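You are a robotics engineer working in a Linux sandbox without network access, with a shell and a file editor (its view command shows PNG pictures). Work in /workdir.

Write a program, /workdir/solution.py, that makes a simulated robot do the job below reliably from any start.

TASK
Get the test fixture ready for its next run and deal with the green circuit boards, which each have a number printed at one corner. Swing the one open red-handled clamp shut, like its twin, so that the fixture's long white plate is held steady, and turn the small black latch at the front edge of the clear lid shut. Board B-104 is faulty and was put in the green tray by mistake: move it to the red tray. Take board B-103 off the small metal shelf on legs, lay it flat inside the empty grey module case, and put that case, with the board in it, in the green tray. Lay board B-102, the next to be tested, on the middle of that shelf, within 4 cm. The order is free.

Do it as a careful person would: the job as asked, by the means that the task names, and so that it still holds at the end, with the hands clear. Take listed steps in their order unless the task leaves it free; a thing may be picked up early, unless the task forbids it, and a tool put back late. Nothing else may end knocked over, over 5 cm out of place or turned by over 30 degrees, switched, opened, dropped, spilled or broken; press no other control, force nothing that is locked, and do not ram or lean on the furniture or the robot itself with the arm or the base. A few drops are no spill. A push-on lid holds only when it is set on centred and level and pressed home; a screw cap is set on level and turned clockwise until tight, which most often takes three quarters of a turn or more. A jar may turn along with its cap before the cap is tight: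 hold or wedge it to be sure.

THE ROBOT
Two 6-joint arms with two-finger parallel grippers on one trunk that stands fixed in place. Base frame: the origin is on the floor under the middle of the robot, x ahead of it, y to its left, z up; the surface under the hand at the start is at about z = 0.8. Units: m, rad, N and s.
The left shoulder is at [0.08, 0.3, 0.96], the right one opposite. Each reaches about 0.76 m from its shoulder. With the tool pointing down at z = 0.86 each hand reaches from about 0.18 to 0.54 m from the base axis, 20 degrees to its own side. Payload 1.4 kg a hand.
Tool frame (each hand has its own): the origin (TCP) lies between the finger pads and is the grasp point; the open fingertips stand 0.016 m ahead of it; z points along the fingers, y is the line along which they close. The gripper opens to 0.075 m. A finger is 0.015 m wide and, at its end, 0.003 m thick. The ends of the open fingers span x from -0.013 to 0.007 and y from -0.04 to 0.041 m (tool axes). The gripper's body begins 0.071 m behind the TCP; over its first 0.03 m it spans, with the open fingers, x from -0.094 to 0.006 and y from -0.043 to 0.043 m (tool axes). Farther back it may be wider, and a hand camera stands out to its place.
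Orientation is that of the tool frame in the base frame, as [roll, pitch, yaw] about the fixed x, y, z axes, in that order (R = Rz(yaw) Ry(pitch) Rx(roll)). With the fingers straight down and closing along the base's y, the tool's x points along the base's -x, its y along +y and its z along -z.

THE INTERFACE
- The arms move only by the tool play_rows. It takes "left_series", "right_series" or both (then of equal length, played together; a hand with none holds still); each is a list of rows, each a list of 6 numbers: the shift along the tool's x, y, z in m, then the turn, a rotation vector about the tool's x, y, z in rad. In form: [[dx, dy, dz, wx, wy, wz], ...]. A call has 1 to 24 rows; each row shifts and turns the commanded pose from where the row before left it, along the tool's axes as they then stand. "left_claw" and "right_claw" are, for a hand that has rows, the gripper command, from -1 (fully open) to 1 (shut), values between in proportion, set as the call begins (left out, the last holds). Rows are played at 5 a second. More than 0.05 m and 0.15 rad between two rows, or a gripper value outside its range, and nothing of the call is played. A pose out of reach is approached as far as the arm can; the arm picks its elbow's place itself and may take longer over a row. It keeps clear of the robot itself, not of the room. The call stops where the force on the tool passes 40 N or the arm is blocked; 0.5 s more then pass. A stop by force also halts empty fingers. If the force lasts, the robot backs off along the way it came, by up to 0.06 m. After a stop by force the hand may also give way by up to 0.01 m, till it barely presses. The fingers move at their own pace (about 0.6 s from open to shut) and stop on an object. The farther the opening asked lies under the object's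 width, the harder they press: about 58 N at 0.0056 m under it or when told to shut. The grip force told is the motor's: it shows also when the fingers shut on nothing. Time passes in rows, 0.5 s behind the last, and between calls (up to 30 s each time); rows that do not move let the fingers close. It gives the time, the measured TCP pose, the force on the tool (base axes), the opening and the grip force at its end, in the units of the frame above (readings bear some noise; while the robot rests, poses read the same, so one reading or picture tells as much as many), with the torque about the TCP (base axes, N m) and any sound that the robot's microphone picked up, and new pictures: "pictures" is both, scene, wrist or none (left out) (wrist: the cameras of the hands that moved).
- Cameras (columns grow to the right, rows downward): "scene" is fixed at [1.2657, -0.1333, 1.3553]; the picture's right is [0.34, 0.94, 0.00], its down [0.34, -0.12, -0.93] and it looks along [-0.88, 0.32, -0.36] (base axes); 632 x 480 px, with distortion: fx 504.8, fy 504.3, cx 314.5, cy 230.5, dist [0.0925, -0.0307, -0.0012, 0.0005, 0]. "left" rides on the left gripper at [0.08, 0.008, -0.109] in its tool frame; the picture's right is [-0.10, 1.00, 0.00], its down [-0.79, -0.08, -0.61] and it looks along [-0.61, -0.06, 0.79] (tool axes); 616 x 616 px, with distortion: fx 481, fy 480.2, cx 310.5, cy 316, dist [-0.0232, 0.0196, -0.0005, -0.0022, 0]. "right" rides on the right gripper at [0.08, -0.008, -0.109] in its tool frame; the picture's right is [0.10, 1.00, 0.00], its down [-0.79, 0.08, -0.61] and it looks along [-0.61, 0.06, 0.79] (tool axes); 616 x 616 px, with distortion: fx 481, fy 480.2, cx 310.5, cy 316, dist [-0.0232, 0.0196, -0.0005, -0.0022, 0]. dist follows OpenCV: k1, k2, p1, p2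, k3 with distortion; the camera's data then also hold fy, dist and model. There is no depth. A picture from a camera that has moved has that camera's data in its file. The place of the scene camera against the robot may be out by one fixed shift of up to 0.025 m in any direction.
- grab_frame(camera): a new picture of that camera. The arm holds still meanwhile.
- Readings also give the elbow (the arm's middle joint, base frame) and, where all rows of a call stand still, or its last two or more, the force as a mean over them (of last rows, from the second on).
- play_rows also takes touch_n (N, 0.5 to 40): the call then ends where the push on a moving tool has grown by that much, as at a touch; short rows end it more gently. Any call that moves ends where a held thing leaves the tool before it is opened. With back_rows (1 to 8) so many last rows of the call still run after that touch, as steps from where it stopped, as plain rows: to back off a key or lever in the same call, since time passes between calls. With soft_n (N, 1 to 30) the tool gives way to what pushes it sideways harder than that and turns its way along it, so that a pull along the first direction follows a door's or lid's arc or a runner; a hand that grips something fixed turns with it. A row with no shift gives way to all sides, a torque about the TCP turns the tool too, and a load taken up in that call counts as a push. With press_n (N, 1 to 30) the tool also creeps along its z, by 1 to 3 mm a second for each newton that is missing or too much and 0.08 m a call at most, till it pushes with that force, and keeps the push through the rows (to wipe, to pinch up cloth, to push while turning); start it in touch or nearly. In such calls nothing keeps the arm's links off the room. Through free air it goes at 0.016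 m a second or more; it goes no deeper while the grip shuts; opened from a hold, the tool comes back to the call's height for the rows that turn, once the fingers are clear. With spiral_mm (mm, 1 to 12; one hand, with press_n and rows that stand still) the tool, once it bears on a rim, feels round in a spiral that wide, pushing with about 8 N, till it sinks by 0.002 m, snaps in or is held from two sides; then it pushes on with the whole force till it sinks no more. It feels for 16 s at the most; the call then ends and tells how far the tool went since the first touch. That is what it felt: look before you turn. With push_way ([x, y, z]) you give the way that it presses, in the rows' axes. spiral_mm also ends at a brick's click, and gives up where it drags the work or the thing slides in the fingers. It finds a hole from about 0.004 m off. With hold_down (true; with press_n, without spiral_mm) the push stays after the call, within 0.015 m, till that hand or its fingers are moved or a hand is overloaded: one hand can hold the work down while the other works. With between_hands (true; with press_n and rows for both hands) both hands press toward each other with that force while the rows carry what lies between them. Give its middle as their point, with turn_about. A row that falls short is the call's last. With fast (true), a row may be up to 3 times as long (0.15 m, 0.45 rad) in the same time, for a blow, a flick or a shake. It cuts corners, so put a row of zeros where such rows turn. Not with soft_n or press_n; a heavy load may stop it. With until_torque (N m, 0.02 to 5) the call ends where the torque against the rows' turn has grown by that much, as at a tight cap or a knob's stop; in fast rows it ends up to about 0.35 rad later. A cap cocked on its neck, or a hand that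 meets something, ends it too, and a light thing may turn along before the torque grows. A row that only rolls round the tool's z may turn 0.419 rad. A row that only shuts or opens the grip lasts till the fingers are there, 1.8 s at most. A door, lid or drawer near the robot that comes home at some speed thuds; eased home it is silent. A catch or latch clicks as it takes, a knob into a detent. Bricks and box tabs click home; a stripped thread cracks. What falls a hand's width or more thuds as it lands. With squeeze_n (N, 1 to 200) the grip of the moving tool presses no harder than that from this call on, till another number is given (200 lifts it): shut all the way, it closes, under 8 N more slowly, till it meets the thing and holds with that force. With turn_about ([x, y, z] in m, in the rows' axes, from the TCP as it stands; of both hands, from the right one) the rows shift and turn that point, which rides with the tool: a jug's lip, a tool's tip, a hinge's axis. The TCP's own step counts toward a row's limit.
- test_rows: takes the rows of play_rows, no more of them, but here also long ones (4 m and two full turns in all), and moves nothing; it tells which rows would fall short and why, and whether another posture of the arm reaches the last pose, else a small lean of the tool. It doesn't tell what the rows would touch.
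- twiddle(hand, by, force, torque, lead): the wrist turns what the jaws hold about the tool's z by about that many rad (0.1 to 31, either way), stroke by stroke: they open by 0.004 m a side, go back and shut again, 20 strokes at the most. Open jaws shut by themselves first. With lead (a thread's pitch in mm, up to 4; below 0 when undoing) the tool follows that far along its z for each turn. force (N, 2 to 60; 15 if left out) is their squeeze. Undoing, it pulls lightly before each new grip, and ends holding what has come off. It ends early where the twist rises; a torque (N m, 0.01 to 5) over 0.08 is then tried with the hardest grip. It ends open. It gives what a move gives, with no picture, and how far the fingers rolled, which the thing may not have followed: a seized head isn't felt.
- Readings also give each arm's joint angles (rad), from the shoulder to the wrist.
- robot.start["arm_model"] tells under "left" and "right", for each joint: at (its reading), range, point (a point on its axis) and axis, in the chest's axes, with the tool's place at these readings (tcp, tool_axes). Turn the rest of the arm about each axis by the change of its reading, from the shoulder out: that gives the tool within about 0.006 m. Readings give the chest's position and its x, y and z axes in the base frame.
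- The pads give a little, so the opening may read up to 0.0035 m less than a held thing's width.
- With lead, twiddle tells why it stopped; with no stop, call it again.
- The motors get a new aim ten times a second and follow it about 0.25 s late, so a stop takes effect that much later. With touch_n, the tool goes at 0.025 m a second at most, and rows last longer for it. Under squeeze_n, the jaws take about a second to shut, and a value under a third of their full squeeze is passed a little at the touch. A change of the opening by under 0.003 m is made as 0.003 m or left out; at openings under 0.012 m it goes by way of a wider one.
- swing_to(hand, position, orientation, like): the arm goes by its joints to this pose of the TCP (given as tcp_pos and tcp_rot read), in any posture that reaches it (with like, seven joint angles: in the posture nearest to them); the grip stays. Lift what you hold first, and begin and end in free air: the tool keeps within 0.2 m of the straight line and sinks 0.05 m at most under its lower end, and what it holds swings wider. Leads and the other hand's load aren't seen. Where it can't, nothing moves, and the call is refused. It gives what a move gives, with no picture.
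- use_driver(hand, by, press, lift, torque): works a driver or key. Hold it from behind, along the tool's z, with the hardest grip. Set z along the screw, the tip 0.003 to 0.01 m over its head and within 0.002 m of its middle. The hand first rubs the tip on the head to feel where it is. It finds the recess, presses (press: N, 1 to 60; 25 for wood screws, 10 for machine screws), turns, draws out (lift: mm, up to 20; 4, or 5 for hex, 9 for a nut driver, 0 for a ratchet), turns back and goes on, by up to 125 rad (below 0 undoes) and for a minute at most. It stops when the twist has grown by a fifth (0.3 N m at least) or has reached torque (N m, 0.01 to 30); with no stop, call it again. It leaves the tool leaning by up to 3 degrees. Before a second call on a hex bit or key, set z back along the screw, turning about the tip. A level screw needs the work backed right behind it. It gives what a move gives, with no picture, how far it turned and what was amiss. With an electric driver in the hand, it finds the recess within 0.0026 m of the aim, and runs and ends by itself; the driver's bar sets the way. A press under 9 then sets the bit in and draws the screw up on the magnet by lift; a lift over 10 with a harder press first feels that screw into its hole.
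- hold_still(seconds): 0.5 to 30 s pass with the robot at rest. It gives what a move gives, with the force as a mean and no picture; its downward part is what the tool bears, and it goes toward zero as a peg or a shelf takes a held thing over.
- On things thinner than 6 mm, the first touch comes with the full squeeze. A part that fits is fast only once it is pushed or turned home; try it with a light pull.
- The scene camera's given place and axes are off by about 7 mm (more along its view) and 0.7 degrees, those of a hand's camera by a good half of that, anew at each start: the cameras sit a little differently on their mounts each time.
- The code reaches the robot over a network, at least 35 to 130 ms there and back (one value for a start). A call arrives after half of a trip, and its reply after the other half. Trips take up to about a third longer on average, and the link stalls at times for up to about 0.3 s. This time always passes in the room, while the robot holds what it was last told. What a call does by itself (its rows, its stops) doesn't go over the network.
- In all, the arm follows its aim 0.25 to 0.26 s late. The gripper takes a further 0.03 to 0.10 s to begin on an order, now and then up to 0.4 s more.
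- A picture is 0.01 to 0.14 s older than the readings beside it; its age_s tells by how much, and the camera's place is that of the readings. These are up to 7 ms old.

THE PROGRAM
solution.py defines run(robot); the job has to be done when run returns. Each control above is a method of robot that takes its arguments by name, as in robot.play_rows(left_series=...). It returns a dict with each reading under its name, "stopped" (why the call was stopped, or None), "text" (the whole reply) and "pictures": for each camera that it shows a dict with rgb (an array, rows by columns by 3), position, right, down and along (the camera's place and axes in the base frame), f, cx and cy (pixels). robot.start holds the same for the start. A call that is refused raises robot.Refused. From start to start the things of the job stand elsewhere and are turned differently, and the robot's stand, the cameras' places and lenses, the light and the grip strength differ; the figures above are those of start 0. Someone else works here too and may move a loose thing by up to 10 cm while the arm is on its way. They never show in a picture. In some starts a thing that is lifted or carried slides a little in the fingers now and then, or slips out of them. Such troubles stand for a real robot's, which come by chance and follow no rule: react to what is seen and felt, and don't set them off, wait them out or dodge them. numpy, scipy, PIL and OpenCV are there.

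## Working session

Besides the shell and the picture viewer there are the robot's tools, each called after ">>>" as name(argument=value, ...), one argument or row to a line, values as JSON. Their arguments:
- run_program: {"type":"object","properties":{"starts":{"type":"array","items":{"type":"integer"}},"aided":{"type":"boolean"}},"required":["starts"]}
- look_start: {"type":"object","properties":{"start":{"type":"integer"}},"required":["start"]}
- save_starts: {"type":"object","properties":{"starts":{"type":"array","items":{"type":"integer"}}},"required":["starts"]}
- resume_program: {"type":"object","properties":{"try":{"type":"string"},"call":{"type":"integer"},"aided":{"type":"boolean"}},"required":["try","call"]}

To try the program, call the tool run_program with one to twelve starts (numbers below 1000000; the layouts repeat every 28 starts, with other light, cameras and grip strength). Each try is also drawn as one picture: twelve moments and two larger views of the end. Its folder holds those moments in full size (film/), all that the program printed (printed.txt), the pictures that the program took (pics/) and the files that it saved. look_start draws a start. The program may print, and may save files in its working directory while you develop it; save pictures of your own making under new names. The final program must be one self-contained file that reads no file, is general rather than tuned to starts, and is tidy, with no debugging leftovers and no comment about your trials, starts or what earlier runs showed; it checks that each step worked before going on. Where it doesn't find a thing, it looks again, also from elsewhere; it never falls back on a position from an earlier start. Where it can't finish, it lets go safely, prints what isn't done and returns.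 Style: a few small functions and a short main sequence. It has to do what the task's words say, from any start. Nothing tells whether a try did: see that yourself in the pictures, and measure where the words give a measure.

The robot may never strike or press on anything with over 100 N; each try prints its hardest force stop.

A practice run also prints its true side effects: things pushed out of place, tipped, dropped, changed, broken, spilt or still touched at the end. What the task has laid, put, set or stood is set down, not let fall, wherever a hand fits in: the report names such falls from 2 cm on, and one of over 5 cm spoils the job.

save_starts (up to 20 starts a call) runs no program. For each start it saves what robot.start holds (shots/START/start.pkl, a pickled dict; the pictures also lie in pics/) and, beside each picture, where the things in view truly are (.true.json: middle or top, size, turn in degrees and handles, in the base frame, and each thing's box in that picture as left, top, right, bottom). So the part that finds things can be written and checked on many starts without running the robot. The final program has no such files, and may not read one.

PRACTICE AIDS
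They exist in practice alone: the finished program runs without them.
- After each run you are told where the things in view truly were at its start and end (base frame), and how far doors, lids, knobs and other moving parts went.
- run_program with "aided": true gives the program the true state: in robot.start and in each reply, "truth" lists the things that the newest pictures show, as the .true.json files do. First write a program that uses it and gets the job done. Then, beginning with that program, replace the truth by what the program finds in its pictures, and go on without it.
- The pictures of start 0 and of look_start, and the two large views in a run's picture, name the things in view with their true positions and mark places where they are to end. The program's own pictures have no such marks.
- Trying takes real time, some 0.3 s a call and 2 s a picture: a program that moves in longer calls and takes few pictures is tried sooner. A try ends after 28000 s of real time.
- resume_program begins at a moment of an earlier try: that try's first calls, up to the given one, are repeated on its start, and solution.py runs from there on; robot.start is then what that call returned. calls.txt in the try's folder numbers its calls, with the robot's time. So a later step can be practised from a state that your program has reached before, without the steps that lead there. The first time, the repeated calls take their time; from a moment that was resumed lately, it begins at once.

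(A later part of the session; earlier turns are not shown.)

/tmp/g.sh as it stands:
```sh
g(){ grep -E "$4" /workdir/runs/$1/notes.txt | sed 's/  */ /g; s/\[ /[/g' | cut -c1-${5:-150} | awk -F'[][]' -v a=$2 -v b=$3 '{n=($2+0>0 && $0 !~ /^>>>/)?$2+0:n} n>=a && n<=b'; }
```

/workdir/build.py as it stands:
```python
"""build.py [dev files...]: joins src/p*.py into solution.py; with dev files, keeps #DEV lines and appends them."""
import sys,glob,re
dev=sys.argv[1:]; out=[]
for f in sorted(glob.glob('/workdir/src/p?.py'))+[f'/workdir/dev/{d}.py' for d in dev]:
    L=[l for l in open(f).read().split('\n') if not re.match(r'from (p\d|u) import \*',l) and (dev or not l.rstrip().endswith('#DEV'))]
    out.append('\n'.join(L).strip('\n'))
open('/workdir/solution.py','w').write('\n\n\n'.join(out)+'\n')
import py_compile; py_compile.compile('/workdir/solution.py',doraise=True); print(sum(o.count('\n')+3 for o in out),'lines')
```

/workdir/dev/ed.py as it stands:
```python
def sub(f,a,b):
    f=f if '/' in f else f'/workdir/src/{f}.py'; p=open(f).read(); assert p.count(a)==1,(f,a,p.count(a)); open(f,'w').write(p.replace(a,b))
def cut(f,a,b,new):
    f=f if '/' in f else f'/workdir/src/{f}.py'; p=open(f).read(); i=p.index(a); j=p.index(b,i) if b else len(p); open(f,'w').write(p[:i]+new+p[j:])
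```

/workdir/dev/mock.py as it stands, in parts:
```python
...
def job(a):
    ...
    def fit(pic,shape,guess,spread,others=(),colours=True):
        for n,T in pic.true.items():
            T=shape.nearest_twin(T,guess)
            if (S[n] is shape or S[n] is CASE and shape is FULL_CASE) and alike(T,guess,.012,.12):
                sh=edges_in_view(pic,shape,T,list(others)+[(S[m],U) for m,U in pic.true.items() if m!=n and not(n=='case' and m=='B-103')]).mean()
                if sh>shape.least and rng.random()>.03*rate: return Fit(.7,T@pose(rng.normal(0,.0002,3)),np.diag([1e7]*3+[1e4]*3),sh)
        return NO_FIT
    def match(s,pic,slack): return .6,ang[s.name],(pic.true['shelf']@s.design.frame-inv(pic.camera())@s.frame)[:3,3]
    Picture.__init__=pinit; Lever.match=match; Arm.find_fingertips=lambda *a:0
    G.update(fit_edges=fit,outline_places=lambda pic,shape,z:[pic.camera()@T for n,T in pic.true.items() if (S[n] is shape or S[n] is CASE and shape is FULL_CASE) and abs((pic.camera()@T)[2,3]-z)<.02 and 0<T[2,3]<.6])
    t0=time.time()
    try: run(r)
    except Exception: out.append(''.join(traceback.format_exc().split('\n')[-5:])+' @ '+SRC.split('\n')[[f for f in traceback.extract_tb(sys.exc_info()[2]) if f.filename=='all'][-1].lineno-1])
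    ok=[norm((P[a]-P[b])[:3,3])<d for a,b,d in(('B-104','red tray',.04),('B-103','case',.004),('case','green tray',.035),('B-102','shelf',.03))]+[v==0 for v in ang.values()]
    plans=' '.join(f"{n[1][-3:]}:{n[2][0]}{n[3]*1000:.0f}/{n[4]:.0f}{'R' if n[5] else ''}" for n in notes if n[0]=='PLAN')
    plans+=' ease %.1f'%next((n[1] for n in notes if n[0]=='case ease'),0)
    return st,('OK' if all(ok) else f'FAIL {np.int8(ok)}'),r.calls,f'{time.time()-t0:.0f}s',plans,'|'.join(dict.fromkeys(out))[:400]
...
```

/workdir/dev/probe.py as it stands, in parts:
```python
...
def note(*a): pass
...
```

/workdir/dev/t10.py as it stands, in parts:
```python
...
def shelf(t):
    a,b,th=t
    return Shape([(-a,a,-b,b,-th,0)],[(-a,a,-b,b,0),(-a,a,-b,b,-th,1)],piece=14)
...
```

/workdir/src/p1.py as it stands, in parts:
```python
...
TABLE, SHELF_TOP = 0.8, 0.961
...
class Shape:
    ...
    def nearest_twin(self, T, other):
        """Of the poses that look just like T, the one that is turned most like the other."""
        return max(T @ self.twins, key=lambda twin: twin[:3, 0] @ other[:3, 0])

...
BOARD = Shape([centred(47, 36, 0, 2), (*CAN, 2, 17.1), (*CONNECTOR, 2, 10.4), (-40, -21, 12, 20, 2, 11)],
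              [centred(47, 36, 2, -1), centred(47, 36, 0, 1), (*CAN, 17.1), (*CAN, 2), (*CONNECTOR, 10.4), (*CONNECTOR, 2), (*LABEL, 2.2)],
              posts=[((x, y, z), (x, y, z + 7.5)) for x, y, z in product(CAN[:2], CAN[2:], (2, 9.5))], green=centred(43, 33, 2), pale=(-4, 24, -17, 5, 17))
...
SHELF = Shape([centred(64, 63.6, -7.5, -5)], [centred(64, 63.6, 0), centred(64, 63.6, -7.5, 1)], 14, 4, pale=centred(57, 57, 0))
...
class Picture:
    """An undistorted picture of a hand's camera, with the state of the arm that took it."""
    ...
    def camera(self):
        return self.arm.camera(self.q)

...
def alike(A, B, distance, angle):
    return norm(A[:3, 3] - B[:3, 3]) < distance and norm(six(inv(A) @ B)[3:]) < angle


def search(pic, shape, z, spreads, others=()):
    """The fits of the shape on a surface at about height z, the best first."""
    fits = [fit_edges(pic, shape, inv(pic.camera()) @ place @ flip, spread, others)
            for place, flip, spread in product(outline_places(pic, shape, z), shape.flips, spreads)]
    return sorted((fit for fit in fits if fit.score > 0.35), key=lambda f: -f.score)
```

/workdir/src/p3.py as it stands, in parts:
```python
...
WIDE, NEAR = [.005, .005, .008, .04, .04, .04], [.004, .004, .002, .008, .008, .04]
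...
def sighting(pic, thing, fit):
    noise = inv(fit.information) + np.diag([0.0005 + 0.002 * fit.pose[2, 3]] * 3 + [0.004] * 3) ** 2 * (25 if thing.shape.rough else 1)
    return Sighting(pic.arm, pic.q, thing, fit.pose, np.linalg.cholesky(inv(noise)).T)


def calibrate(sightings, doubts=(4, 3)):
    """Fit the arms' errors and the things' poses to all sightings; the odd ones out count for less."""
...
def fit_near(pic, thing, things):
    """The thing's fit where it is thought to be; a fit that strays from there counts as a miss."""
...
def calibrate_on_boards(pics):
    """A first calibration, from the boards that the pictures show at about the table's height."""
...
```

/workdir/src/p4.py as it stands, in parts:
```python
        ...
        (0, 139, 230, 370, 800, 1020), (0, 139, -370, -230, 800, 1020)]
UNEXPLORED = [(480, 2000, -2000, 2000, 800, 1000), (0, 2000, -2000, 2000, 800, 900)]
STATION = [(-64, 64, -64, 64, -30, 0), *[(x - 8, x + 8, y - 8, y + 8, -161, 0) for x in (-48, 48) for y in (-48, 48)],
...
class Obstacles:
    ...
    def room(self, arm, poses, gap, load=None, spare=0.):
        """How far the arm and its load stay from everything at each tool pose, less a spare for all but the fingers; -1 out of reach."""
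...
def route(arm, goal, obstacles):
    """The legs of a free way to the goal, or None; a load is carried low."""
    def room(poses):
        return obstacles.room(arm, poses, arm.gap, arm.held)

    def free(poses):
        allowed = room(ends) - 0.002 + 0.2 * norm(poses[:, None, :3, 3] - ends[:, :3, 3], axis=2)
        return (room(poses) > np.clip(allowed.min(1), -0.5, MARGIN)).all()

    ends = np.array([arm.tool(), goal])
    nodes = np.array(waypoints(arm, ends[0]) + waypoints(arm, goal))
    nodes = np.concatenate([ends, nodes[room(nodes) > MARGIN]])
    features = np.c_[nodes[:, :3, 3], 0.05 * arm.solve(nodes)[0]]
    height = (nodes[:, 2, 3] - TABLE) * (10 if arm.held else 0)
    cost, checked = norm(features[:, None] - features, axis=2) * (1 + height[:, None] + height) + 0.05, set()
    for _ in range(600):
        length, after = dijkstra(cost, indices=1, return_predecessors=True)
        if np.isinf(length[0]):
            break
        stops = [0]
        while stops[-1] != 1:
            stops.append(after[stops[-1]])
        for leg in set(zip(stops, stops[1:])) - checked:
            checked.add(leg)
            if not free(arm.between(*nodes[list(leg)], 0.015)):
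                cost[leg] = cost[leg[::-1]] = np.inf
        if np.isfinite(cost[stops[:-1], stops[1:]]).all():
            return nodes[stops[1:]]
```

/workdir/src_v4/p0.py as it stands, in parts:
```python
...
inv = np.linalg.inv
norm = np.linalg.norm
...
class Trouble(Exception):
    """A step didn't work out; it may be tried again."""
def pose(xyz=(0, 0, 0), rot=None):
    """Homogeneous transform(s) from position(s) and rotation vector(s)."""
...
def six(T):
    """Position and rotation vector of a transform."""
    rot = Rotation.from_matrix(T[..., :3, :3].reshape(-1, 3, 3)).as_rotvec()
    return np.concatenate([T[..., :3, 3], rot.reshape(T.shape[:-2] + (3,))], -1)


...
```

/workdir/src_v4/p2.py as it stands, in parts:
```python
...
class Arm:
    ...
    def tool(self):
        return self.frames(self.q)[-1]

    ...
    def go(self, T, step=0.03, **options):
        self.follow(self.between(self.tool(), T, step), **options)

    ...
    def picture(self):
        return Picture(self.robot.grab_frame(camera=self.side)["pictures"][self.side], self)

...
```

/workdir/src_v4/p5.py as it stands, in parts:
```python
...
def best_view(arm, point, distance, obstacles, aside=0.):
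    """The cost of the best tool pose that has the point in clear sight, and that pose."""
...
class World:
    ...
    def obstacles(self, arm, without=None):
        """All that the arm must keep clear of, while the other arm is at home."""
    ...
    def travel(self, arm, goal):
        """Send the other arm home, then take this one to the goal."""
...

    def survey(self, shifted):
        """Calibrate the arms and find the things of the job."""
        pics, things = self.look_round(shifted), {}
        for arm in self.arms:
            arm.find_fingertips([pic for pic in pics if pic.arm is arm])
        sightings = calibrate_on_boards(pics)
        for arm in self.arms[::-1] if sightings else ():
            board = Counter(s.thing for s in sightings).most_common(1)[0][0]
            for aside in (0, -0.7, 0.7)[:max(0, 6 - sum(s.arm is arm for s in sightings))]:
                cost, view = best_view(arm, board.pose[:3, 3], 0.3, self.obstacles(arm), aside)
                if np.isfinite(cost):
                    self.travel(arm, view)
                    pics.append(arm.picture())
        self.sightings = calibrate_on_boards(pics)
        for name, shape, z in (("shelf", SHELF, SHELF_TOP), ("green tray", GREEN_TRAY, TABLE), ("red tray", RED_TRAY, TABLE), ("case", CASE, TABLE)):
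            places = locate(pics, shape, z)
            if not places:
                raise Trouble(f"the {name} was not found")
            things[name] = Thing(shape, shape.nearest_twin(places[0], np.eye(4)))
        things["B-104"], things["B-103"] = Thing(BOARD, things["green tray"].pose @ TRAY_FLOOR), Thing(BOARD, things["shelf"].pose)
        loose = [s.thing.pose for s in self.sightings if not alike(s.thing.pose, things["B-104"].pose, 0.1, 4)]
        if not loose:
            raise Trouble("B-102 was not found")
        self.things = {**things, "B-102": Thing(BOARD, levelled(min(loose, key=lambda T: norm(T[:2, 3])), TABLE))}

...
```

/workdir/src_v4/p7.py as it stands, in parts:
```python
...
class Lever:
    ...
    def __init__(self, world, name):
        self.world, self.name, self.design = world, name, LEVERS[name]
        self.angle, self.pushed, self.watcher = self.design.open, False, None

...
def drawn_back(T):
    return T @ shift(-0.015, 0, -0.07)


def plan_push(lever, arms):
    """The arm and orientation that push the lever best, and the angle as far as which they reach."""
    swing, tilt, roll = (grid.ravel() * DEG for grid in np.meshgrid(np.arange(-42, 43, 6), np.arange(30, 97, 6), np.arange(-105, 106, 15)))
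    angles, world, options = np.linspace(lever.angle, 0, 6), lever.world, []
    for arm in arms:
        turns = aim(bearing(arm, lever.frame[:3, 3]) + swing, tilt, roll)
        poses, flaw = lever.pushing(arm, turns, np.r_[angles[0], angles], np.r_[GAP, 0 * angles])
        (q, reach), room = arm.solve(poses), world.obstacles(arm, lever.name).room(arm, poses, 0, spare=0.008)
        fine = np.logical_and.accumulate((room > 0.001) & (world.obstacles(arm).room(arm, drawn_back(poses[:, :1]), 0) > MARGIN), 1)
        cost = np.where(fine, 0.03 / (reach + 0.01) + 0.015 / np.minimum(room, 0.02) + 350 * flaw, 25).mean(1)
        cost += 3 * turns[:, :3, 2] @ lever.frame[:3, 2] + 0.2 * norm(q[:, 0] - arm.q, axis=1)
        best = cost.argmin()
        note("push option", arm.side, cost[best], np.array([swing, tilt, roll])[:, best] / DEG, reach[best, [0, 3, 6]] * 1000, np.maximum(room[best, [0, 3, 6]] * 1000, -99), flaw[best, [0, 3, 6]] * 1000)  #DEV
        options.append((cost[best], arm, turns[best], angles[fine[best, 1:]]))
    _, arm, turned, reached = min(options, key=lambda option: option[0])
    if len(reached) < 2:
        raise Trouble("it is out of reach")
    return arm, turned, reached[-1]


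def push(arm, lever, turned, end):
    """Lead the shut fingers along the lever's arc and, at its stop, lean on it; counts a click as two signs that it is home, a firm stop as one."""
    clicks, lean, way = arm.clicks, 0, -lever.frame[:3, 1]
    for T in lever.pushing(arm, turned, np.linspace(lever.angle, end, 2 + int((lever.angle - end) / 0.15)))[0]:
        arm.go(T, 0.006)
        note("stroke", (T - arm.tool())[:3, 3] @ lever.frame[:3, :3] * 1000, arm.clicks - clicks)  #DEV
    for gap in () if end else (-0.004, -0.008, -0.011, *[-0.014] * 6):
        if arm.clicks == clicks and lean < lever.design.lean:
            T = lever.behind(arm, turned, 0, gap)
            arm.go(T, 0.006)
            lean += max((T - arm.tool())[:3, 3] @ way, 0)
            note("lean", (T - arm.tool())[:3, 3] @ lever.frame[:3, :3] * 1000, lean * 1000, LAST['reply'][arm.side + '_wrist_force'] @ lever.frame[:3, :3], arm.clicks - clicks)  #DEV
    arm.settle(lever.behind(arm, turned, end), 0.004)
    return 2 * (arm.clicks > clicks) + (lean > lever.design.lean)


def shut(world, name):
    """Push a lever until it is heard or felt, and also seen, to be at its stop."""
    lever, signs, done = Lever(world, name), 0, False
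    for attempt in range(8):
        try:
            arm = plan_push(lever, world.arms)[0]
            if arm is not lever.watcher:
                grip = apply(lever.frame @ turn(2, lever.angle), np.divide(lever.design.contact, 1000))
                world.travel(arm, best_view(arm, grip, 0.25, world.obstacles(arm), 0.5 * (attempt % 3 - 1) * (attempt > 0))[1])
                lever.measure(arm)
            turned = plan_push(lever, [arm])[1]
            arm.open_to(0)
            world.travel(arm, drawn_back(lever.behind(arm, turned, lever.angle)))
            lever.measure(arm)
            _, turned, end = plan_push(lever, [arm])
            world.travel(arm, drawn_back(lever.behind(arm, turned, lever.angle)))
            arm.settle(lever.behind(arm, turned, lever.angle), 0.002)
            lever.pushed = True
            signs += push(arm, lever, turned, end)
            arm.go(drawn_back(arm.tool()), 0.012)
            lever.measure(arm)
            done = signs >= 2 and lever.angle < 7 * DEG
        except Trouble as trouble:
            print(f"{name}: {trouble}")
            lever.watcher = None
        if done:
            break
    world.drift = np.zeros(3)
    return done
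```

View /workdir/v/a.png

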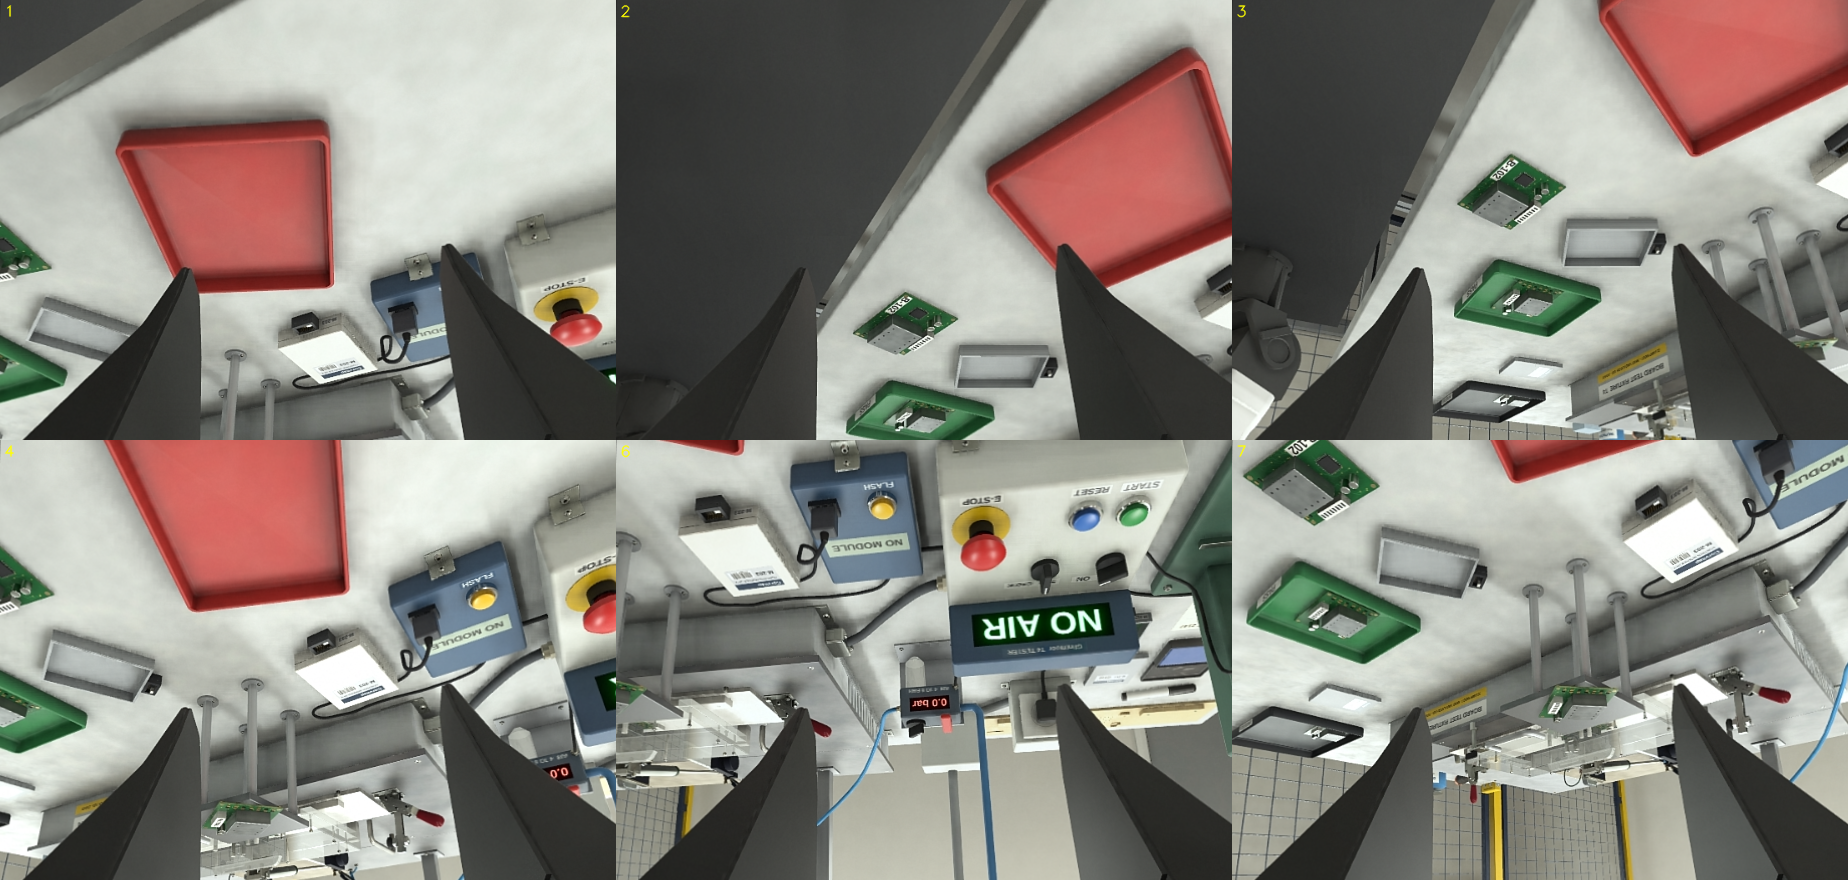

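```bash
cd /workdir; for r in runs/01[578]_* runs/021_*; do echo -n "${r#runs/}: "; grep -E "stroke" $r/notes.txt | sed 's/.*stroke \[//; s/\].*//' | awk '{n=sqrt($1*$1+$2*$2+$3*$3); if(n>m){m=n;l=$0}} END{print m, l}'; done; . /tmp/g.sh; g 021_start133 0 999 'lever|push option|stroke|lean' 130 | head -50
```

```text
015_start0: 10.2528 10.   1.6 -1.6
015_start17: 6.67233  5.8 -3.2 -0.8
015_start8: 15.0386 -15.   -1.    0.4
017_start28: 6.35767  6.  -2.1 -0.1
017_start36: 20.1484 -20.    2.    1.4
017_start38: 11.7928 -11.7  -1.3   0.7
017_start41: 6.89783 -2.6 -6.1  1.9
017_start45: 8.87468 -6.  -6.   2.6
017_start53: 10.14 -9.6 -2.5  2.1
018_start53: 7.65637 -4.6 -6.1  0.5
018_start61: 8.10494  7.6 -2.8 -0.3
018_start70: 7.90633  7.3 -2.9 -0.9
018_start74: 8.21097  8.1  1.  -0.9
018_start75: 15.2568 -14.9  -2.    2.6
018_start82: 16.6979 -16.4   2.5   1.9
021_start118: 8.37675  8.3 -0.8 -0.8
021_start121: 7.245  0.4 -7.2  0.7
021_start127: 7.496 -1.7 -7.3  0.1
021_start128: 11.8937 11.1 -4.  -1.5
021_start132: 48.3425  39.4 -28.   -0.8
021_start133: 7.89303  6.9 -3.8 -0.5
[163] push option left 0.862 [-6. 78. -105.] [23.8 28.9 27.9] [3.6 24.6 22.5] [5.6 2.9 0.5]
[163] push option right 22.7 [-42. 84. 0.] [-305.3 -290.7 -254.8] [-99. -99. -99.] [24.8 22.4 15.5]
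[165] lever clamp 0.71 58 [0.4 -4.6 -1.5] #58 TRUE 58.0 err [4.1 -8.4 -1.1]
[165] push option left 0.641 [-6. 78. -105.] [24.1 29.1 27.9] [3.9 24.1 22.5] [5.5 2.8 0.4]
[168] lever clamp 0.606 58 [1.1 -1.4 0.3] #59 TRUE 58.0 err [5.2 -9.8 -0.8]
[168] push option left 0.34 [-6. 78. -105.] [23.2 28.2 27.9] [4. 23.7 22.5] [5.5 2.8 0.3]
[173] stroke [-2. -0.9 0.2] 0
[174] stroke [6.9 -3.8 -0.5] 0
[175] stroke [3.1 -0.5 -0.3] 0
[176] stroke [-1.5 1. -0.8] 0
[177] stroke [1.6 -3.5 -0.5] 0
[178] stroke [0.7 1.6 0.5] 0
[179] stroke [1.4 -1. 1. ] 0
[180] stroke [-1.4 -5.4 0.1] 0
[181] lean [-0.6 -9. 0. ] 8.99 [-1.7 1.7 -2.9] 0
[182] lean [-1.5 -11.9 0.2] 20.9 [-2.1 4.2 -4.1] 0
[183] lean [-2.7 -12.4 0.3] 33.3 [-1.8 5.5 -3.8] 1
[189] lever clamp 0.598 0 [-4.6 5.5 1.5] #60 TRUE -0.0 err [0.6 -4.2 0.7]
[189] push option left 22.8 [-6. 30. -105.] [-113.4 -102.8 -80. ] [-99. -99. -99.] [7.7 14.4 12.7]
[189] push option right 1.53 [30. 60. -15.] [15.8 36.3 46.6] [5. 16.6 27.7] [3.2 0.3 0. ]
[192] lever latch 0.55 90 [-1. 2.4 -0.1] #61 TRUE 90.0 err [1.4 -1.3 0.1]
[192] push option right 1.27 [30. 60. -15.] [16.1 36.5 46.8] [5. 16.6 27.7] [3.1 0.3 0. ]
[195] lever latch 0.559 90 [-0. 1.3 0.4] #62 TRUE 90.0 err [1.3 0.1 0.5]
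[195] push option right 1.15 [30. 60. -15.] [15.6 36.1 46.3] [5. 16.6 27.7] [3.1 0.3 0. ]
[200] stroke [0.9 -1.4 1.5] 0
[201] stroke [2.6 -0.9 -0. ] 0
[202] stroke [2.3 -1.1 -0.4] 0
[203] stroke [1.9 -1.1 -2. ] 0
[204] stroke [0.3 0.1 -2.1] 0
[205] stroke [2.1 -0.3 -1. ] 0
[206] stroke [1.1 0.7 -2.3] 0
[207] stroke [1.9 -0.9 -1.3] 0
[208] stroke [2.6 -1.8 -1.8] 0
[209] stroke [0.7 -3.4 -0.6] 0
[210] stroke [0.9 -2.7 -2.2] 0
[211] stroke [-1.3 0.9 -0.8] 1
[216] lever latch 0.613 -2 [2.4 0.2 -0.6] #63 TRUE -0.0 err [3.7 0.3 -0. ]
```

```bash
cd /workdir; cat > /tmp/e.py <<'E'
from ed import *
cut('p5','''        for arm in self.arms[::-1] if sightings else ():''','''        self.sightings = calibrate_on_boards(pics)''','''        for arm in self.arms[::-1] if sightings else ():
            pics += self.views(arm, {s.thing for s in sightings}, (0, -0.7, 0.7)[:max(0, 6 - sum(s.arm is arm for s in sightings))])
''')
sub('p5','''    def survey(self, shifted):''','''    def views(self, arm, things, sides):
        """Pictures from each side of whichever of the things the arm sees best."""
        for aside in sides:
            cost, view = min((best_view(arm, thing.pose[:3, 3], 0.3, self.obstacles(arm), aside) for thing in things), key=lambda v: v[0])
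            if np.isfinite(cost):
                self.travel(arm, view)
                yield arm.picture()

    def calibrate_on_shelf(self, arm):
        """Make sure of an arm's calibration near the fixture."""
        shelf, self.drift = self.things["shelf"], np.zeros(3)
        for pic in self.views(arm, [shelf], (-0.6, 0.6)):
            guess = inv(pic.camera()) @ shelf.pose
            fits = [fit_near(pic, shelf, self.things.values()), *search(pic, SHELF, SHELF_TOP, [WIDE])]
            fits = [fit._replace(pose=SHELF.nearest_twin(fit.pose, guess)) for fit in fits if fit.score > 0.45]
            self.sightings += [sighting(pic, shelf, fit) for fit in fits if alike(fit.pose, guess, 0.05, 0.15)][:1]
            note("shelf view", *fits, *[(pic.camera() @ fit.pose - shelf.pose)[:3, 3] * 1000 for fit in fits])  #DEV
            calibrate(self.sightings, (100, 30, 10, 4, 3))

    def survey(self, shifted):''')
sub('p7','''            if arm is not lever.watcher:
''','''            if arm is not lever.watcher:
                world.calibrate_on_shelf(arm)
''')
sub('p7','''            signs += push(arm, lever, turned, end)
            arm.go(drawn_back(arm.tool()), 0.012)
''','''            try:
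                signs += push(arm, lever, turned, end)
            finally:
                arm.go(drawn_back(arm.tool()), 0.012)
''')
sub('p7','''arm.clicks - clicks)  #DEV
    for gap''','''arm.clicks - clicks)  #DEV
        if (T - arm.tool())[:3, 3] @ way > 0.016:
            lever.blocked.append(turned)
            raise Trouble("something holds the hand back")
    for gap''')
sub('p7','self.angle, self.pushed, self.watcher = self.design.open, False, None','self.angle, self.pushed, self.watcher, self.blocked = self.design.open, False, None, []')
sub('p7','''        best = cost.argmin()
''','''        cost += sum(2 * (norm(six(inv(turned) @ turns)[:, 3:], axis=1) < 0.4) for turned in lever.blocked)
        best = cost.argmin()
''')
E
PYTHONPATH=dev python3 /tmp/e.py; sed -n '/def survey/,/def look(/p' src/p5.py; sed -n '/^def push/,$p' src/p7.py
```

```text
    def survey(self, shifted):
        """Calibrate the arms and find the things of the job."""
        pics, things = self.look_round(shifted), {}
        for arm in self.arms:
            arm.find_fingertips([pic for pic in pics if pic.arm is arm])
        sightings = calibrate_on_boards(pics)
        for arm in self.arms[::-1] if sightings else ():
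            pics += self.views(arm, {s.thing for s in sightings}, (0, -0.7, 0.7)[:max(0, 6 - sum(s.arm is arm for s in sightings))])
        self.sightings = calibrate_on_boards(pics)
        for name, shape, z in (("shelf", SHELF, SHELF_TOP), ("green tray", GREEN_TRAY, TABLE), ("red tray", RED_TRAY, TABLE), ("case", CASE, TABLE)):
            places = locate(pics, shape, z)
            if not places:
                raise Trouble(f"the {name} was not found")
            things[name] = Thing(shape, shape.nearest_twin(places[0], np.eye(4)))
        things["B-104"], things["B-103"] = Thing(BOARD, things["green tray"].pose @ TRAY_FLOOR), Thing(BOARD, things["shelf"].pose)
        loose = [s.thing.pose for s in self.sightings if not alike(s.thing.pose, things["B-104"].pose, 0.1, 4)]
        if not loose:
            raise Trouble("B-102 was not found")
        self.things = {**things, "B-102": Thing(BOARD, levelled(min(loose, key=lambda T: norm(T[:2, 3])), TABLE))}

    def look(self, arm, wanted=None):
def push(arm, lever, turned, end):
    """Lead the shut fingers along the lever's arc and, at its stop, lean on it; counts a click as two signs that it is home, a firm stop as one."""
    clicks, lean, way = arm.clicks, 0, -lever.frame[:3, 1]
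    for T in lever.pushing(arm, turned, np.linspace(lever.angle, end, 2 + int((lever.angle - end) / 0.15)))[0]:
        arm.go(T, 0.006)
        note("stroke", (T - arm.tool())[:3, 3] @ lever.frame[:3, :3] * 1000, arm.clicks - clicks)  #DEV
        if (T - arm.tool())[:3, 3] @ way > 0.016:
            lever.blocked.append(turned)
            raise Trouble("something holds the hand back")
    for gap in () if end else (-0.004, -0.008, -0.011, *[-0.014] * 6):
        if arm.clicks == clicks and lean < lever.design.lean:
            T = lever.behind(arm, turned, 0, gap)
            arm.go(T, 0.006)
            lean += max((T - arm.tool())[:3, 3] @ way, 0)
            note("lean", (T - arm.tool())[:3, 3] @ lever.frame[:3, :3] * 1000, lean * 1000, LAST['reply'][arm.side + '_wrist_force'] @ lever.frame[:3, :3], arm.clicks - clicks)  #DEV
    arm.settle(lever.behind(arm, turned, end), 0.004)
    return 2 * (arm.clicks > clicks) + (lean > lever.design.lean)


def shut(world, name):
    """Push a lever until it is heard or felt, and also seen, to be at its stop."""
    lever, signs, done = Lever(world, name), 0, False
    for attempt in range(8):
        try:
            arm = plan_push(lever, world.arms)[0]
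            if arm is not lever.watcher:
                world.calibrate_on_shelf(arm)
                grip = apply(lever.frame @ turn(2, lever.angle), np.divide(lever.design.contact, 1000))
                world.travel(arm, best_view(arm, grip, 0.25, world.obstacles(arm), 0.5 * (attempt % 3 - 1) * (attempt > 0))[1])
                lever.measure(arm)
            turned = plan_push(lever, [arm])[1]
            arm.open_to(0)
            world.travel(arm, drawn_back(lever.behind(arm, turned, lever.angle)))
            lever.measure(arm)
            _, turned, end = plan_push(lever, [arm])
            world.travel(arm, drawn_back(lever.behind(arm, turned, lever.angle)))
            arm.settle(lever.behind(arm, turned, lever.angle), 0.002)
            lever.pushed = True
            try:
                signs += push(arm, lever, turned, end)
            finally:
                arm.go(drawn_back(arm.tool()), 0.012)
            lever.measure(arm)
            done = signs >= 2 and lever.angle < 7 * DEG
        except Trouble as trouble:
            print(f"{name}: {trouble}")
            lever.watcher = None
        if done:
            break
    world.drift = np.zeros(3)
    return done
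```

```bash
cd /workdir; cat > /tmp/e.py <<'E'
from ed import *
sub('p4','''    for _ in range(600):
''','''    for _ in range(600 if room(ends)[1] > -0.01 else 0):
''')
sub('/workdir/dev/mock.py',"""    plans+=' ease""","""    plans+=' sv%d'%sum(n[0]=='shelf view' and len(n)>1 for n in notes)
    plans+=' ease""")
sub('/workdir/dev/mock.py',"if sh>shape.least and","if sh>shape.least and T[2,3]<(.45 if shape is BOARD else .7) and")
sub('/workdir/dev/mock.py',"    Picture.__init__=pinit;","""    cob=G['calibrate_on_boards']
    def cob2(pics): s=cob(pics); out.append('L%dR%d'%(sum(x.arm.side=='left' for x in s),sum(x.arm.side=='right' for x in s))); return s
    G['calibrate_on_boards']=cob2
    Picture.__init__=pinit;""")
E
PYTHONPATH=dev python3 /tmp/e.py; time ./py dev/mock.py 1 0 2>&1 | cut -c1-250 | sed -E 's/104:.* sv/ sv/'
```

```text
0 OK 239 15s  sv4 ease 0.7 L2R0|All done.
1 OK 242 13s  sv4 ease 0.8 L4R8|All done.
2 OK 244 15s  sv4 ease 0.8 L0R6|All done.
3 OK 283 17s  sv4 ease 0.7 L0R4|All done.
4 OK 233 18s  sv4 ease 0.7 L2R0|All done.
5 OK 239 17s  sv4 ease 0.8 L4R5|All done.
6 OK 243 19s  sv4 ease 0.8 L4R8|All done.
7 OK 272 20s  sv4 ease 0.8 L3R8|All done.
8 OK 267 17s  sv4 ease 1.1 L4R8|All done.
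9 OK 239 18s  sv4 ease 0.8 L2R4|All done.
10 OK 272 17s  sv4 ease 0.8 L4R7|All done.
11 OK 269 19s  sv4 ease 0.8 L1R8|All done.
12 OK 216 15s  sv4 ease 0.7 L1R8|All done.
13 OK 239 14s  sv4 ease 1.3 L1R6|All done.
14 OK 257 19s  sv4 ease 1.0 L3R5|All done.
15 OK 209 14s  sv4 ease 0.7 L2R0|All done.
16 OK 237 15s  sv4 ease 0.8 L3R0|All done.
17 OK 242 14s  sv4 ease 0.8 L1R8|All done.
18 OK 274 15s  sv4 ease 0.9 L4R7|All done.
19 OK 276 15s  sv4 ease 1.0 L4R6|All done.
20 OK 216 11s  sv4 ease 0.7 L0R7|All done.
21 OK 263 14s  sv4 ease 0.7 L2R0|All done.
22 OK 242 13s  sv4 ease 0.8 L3R0|All done.
23 OK 242 12s  sv4 ease 0.7 L0R6|All done.
24 OK 271 16s  sv4 ease 0.8 L2R8|All done.
25 OK 244 13s  sv4 ease 0.7 L1R8|All done.
26 OK 242 12s  sv4 ease 0.9 L3R8|All done.
27 OK 216 12s  sv4 ease 0.7 L3R0|All done.
real	3m39.225s
user	6m52.304s
sys	0m19.680s
```

```bash
cd /workdir; grep -m1 -h "look#" runs/021_*/notes.txt | cut -c1-30; sed -i 's/(0, 2000, -2000, 2000, 800, 900)\]/(0, 2000, -2000, 2000, 800, 830)]/' src/p4.py; time ./py dev/mock.py 1 0 0 1 2 3 4 7 9 13 15 20 23 27 2>&1 | cut -c1-250 | sed -E 's/104:.* sv/ sv/'
```

```text
[44] look#20 r case | case 0.5
[44] look#20 r case | case 0.4
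[44] look#20 r case | case 0.5
[44] look#20 r case | case 0.5
[44] look#20 r case | case 0.5
[44] look#20 r case | case 0.6
0 OK 254 14s  sv4 ease 0.7 L2R0|L6R3|All done.
1 OK 246 12s  sv4 ease 0.8 L4R8|L7R8|All done.
2 OK 253 12s  sv4 ease 0.8 L0R6|L3R6|All done.
3 OK 297 15s  sv4 ease 0.7 L0R4|L3R6|All done.
4 OK 248 15s  sv4 ease 0.7 L2R0|L6R3|All done.
7 OK 280 15s  sv4 ease 0.8 L3R8|L8R8|All done.
9 OK 249 14s  sv4 ease 0.8 L2R4|L6R6|All done.
13 OK 248 12s  sv4 ease 1.2 L1R6|L4R6|All done.
15 OK 221 12s  sv4 ease 0.7 L2R0|L6R3|All done.
20 OK 225 12s  sv4 ease 0.7 L0R7|L3R7|All done.
23 OK 251 18s  sv4 ease 0.7 L0R6|L4R6|All done.
27 OK 228 14s  sv4 ease 0.7 L3R0|L6R3|All done.
real	1m24.725s
user	2m39.283s
sys	0m7.004s
```

```bash
cd /workdir; python3 build.py log
```

```text
1397 lines
```

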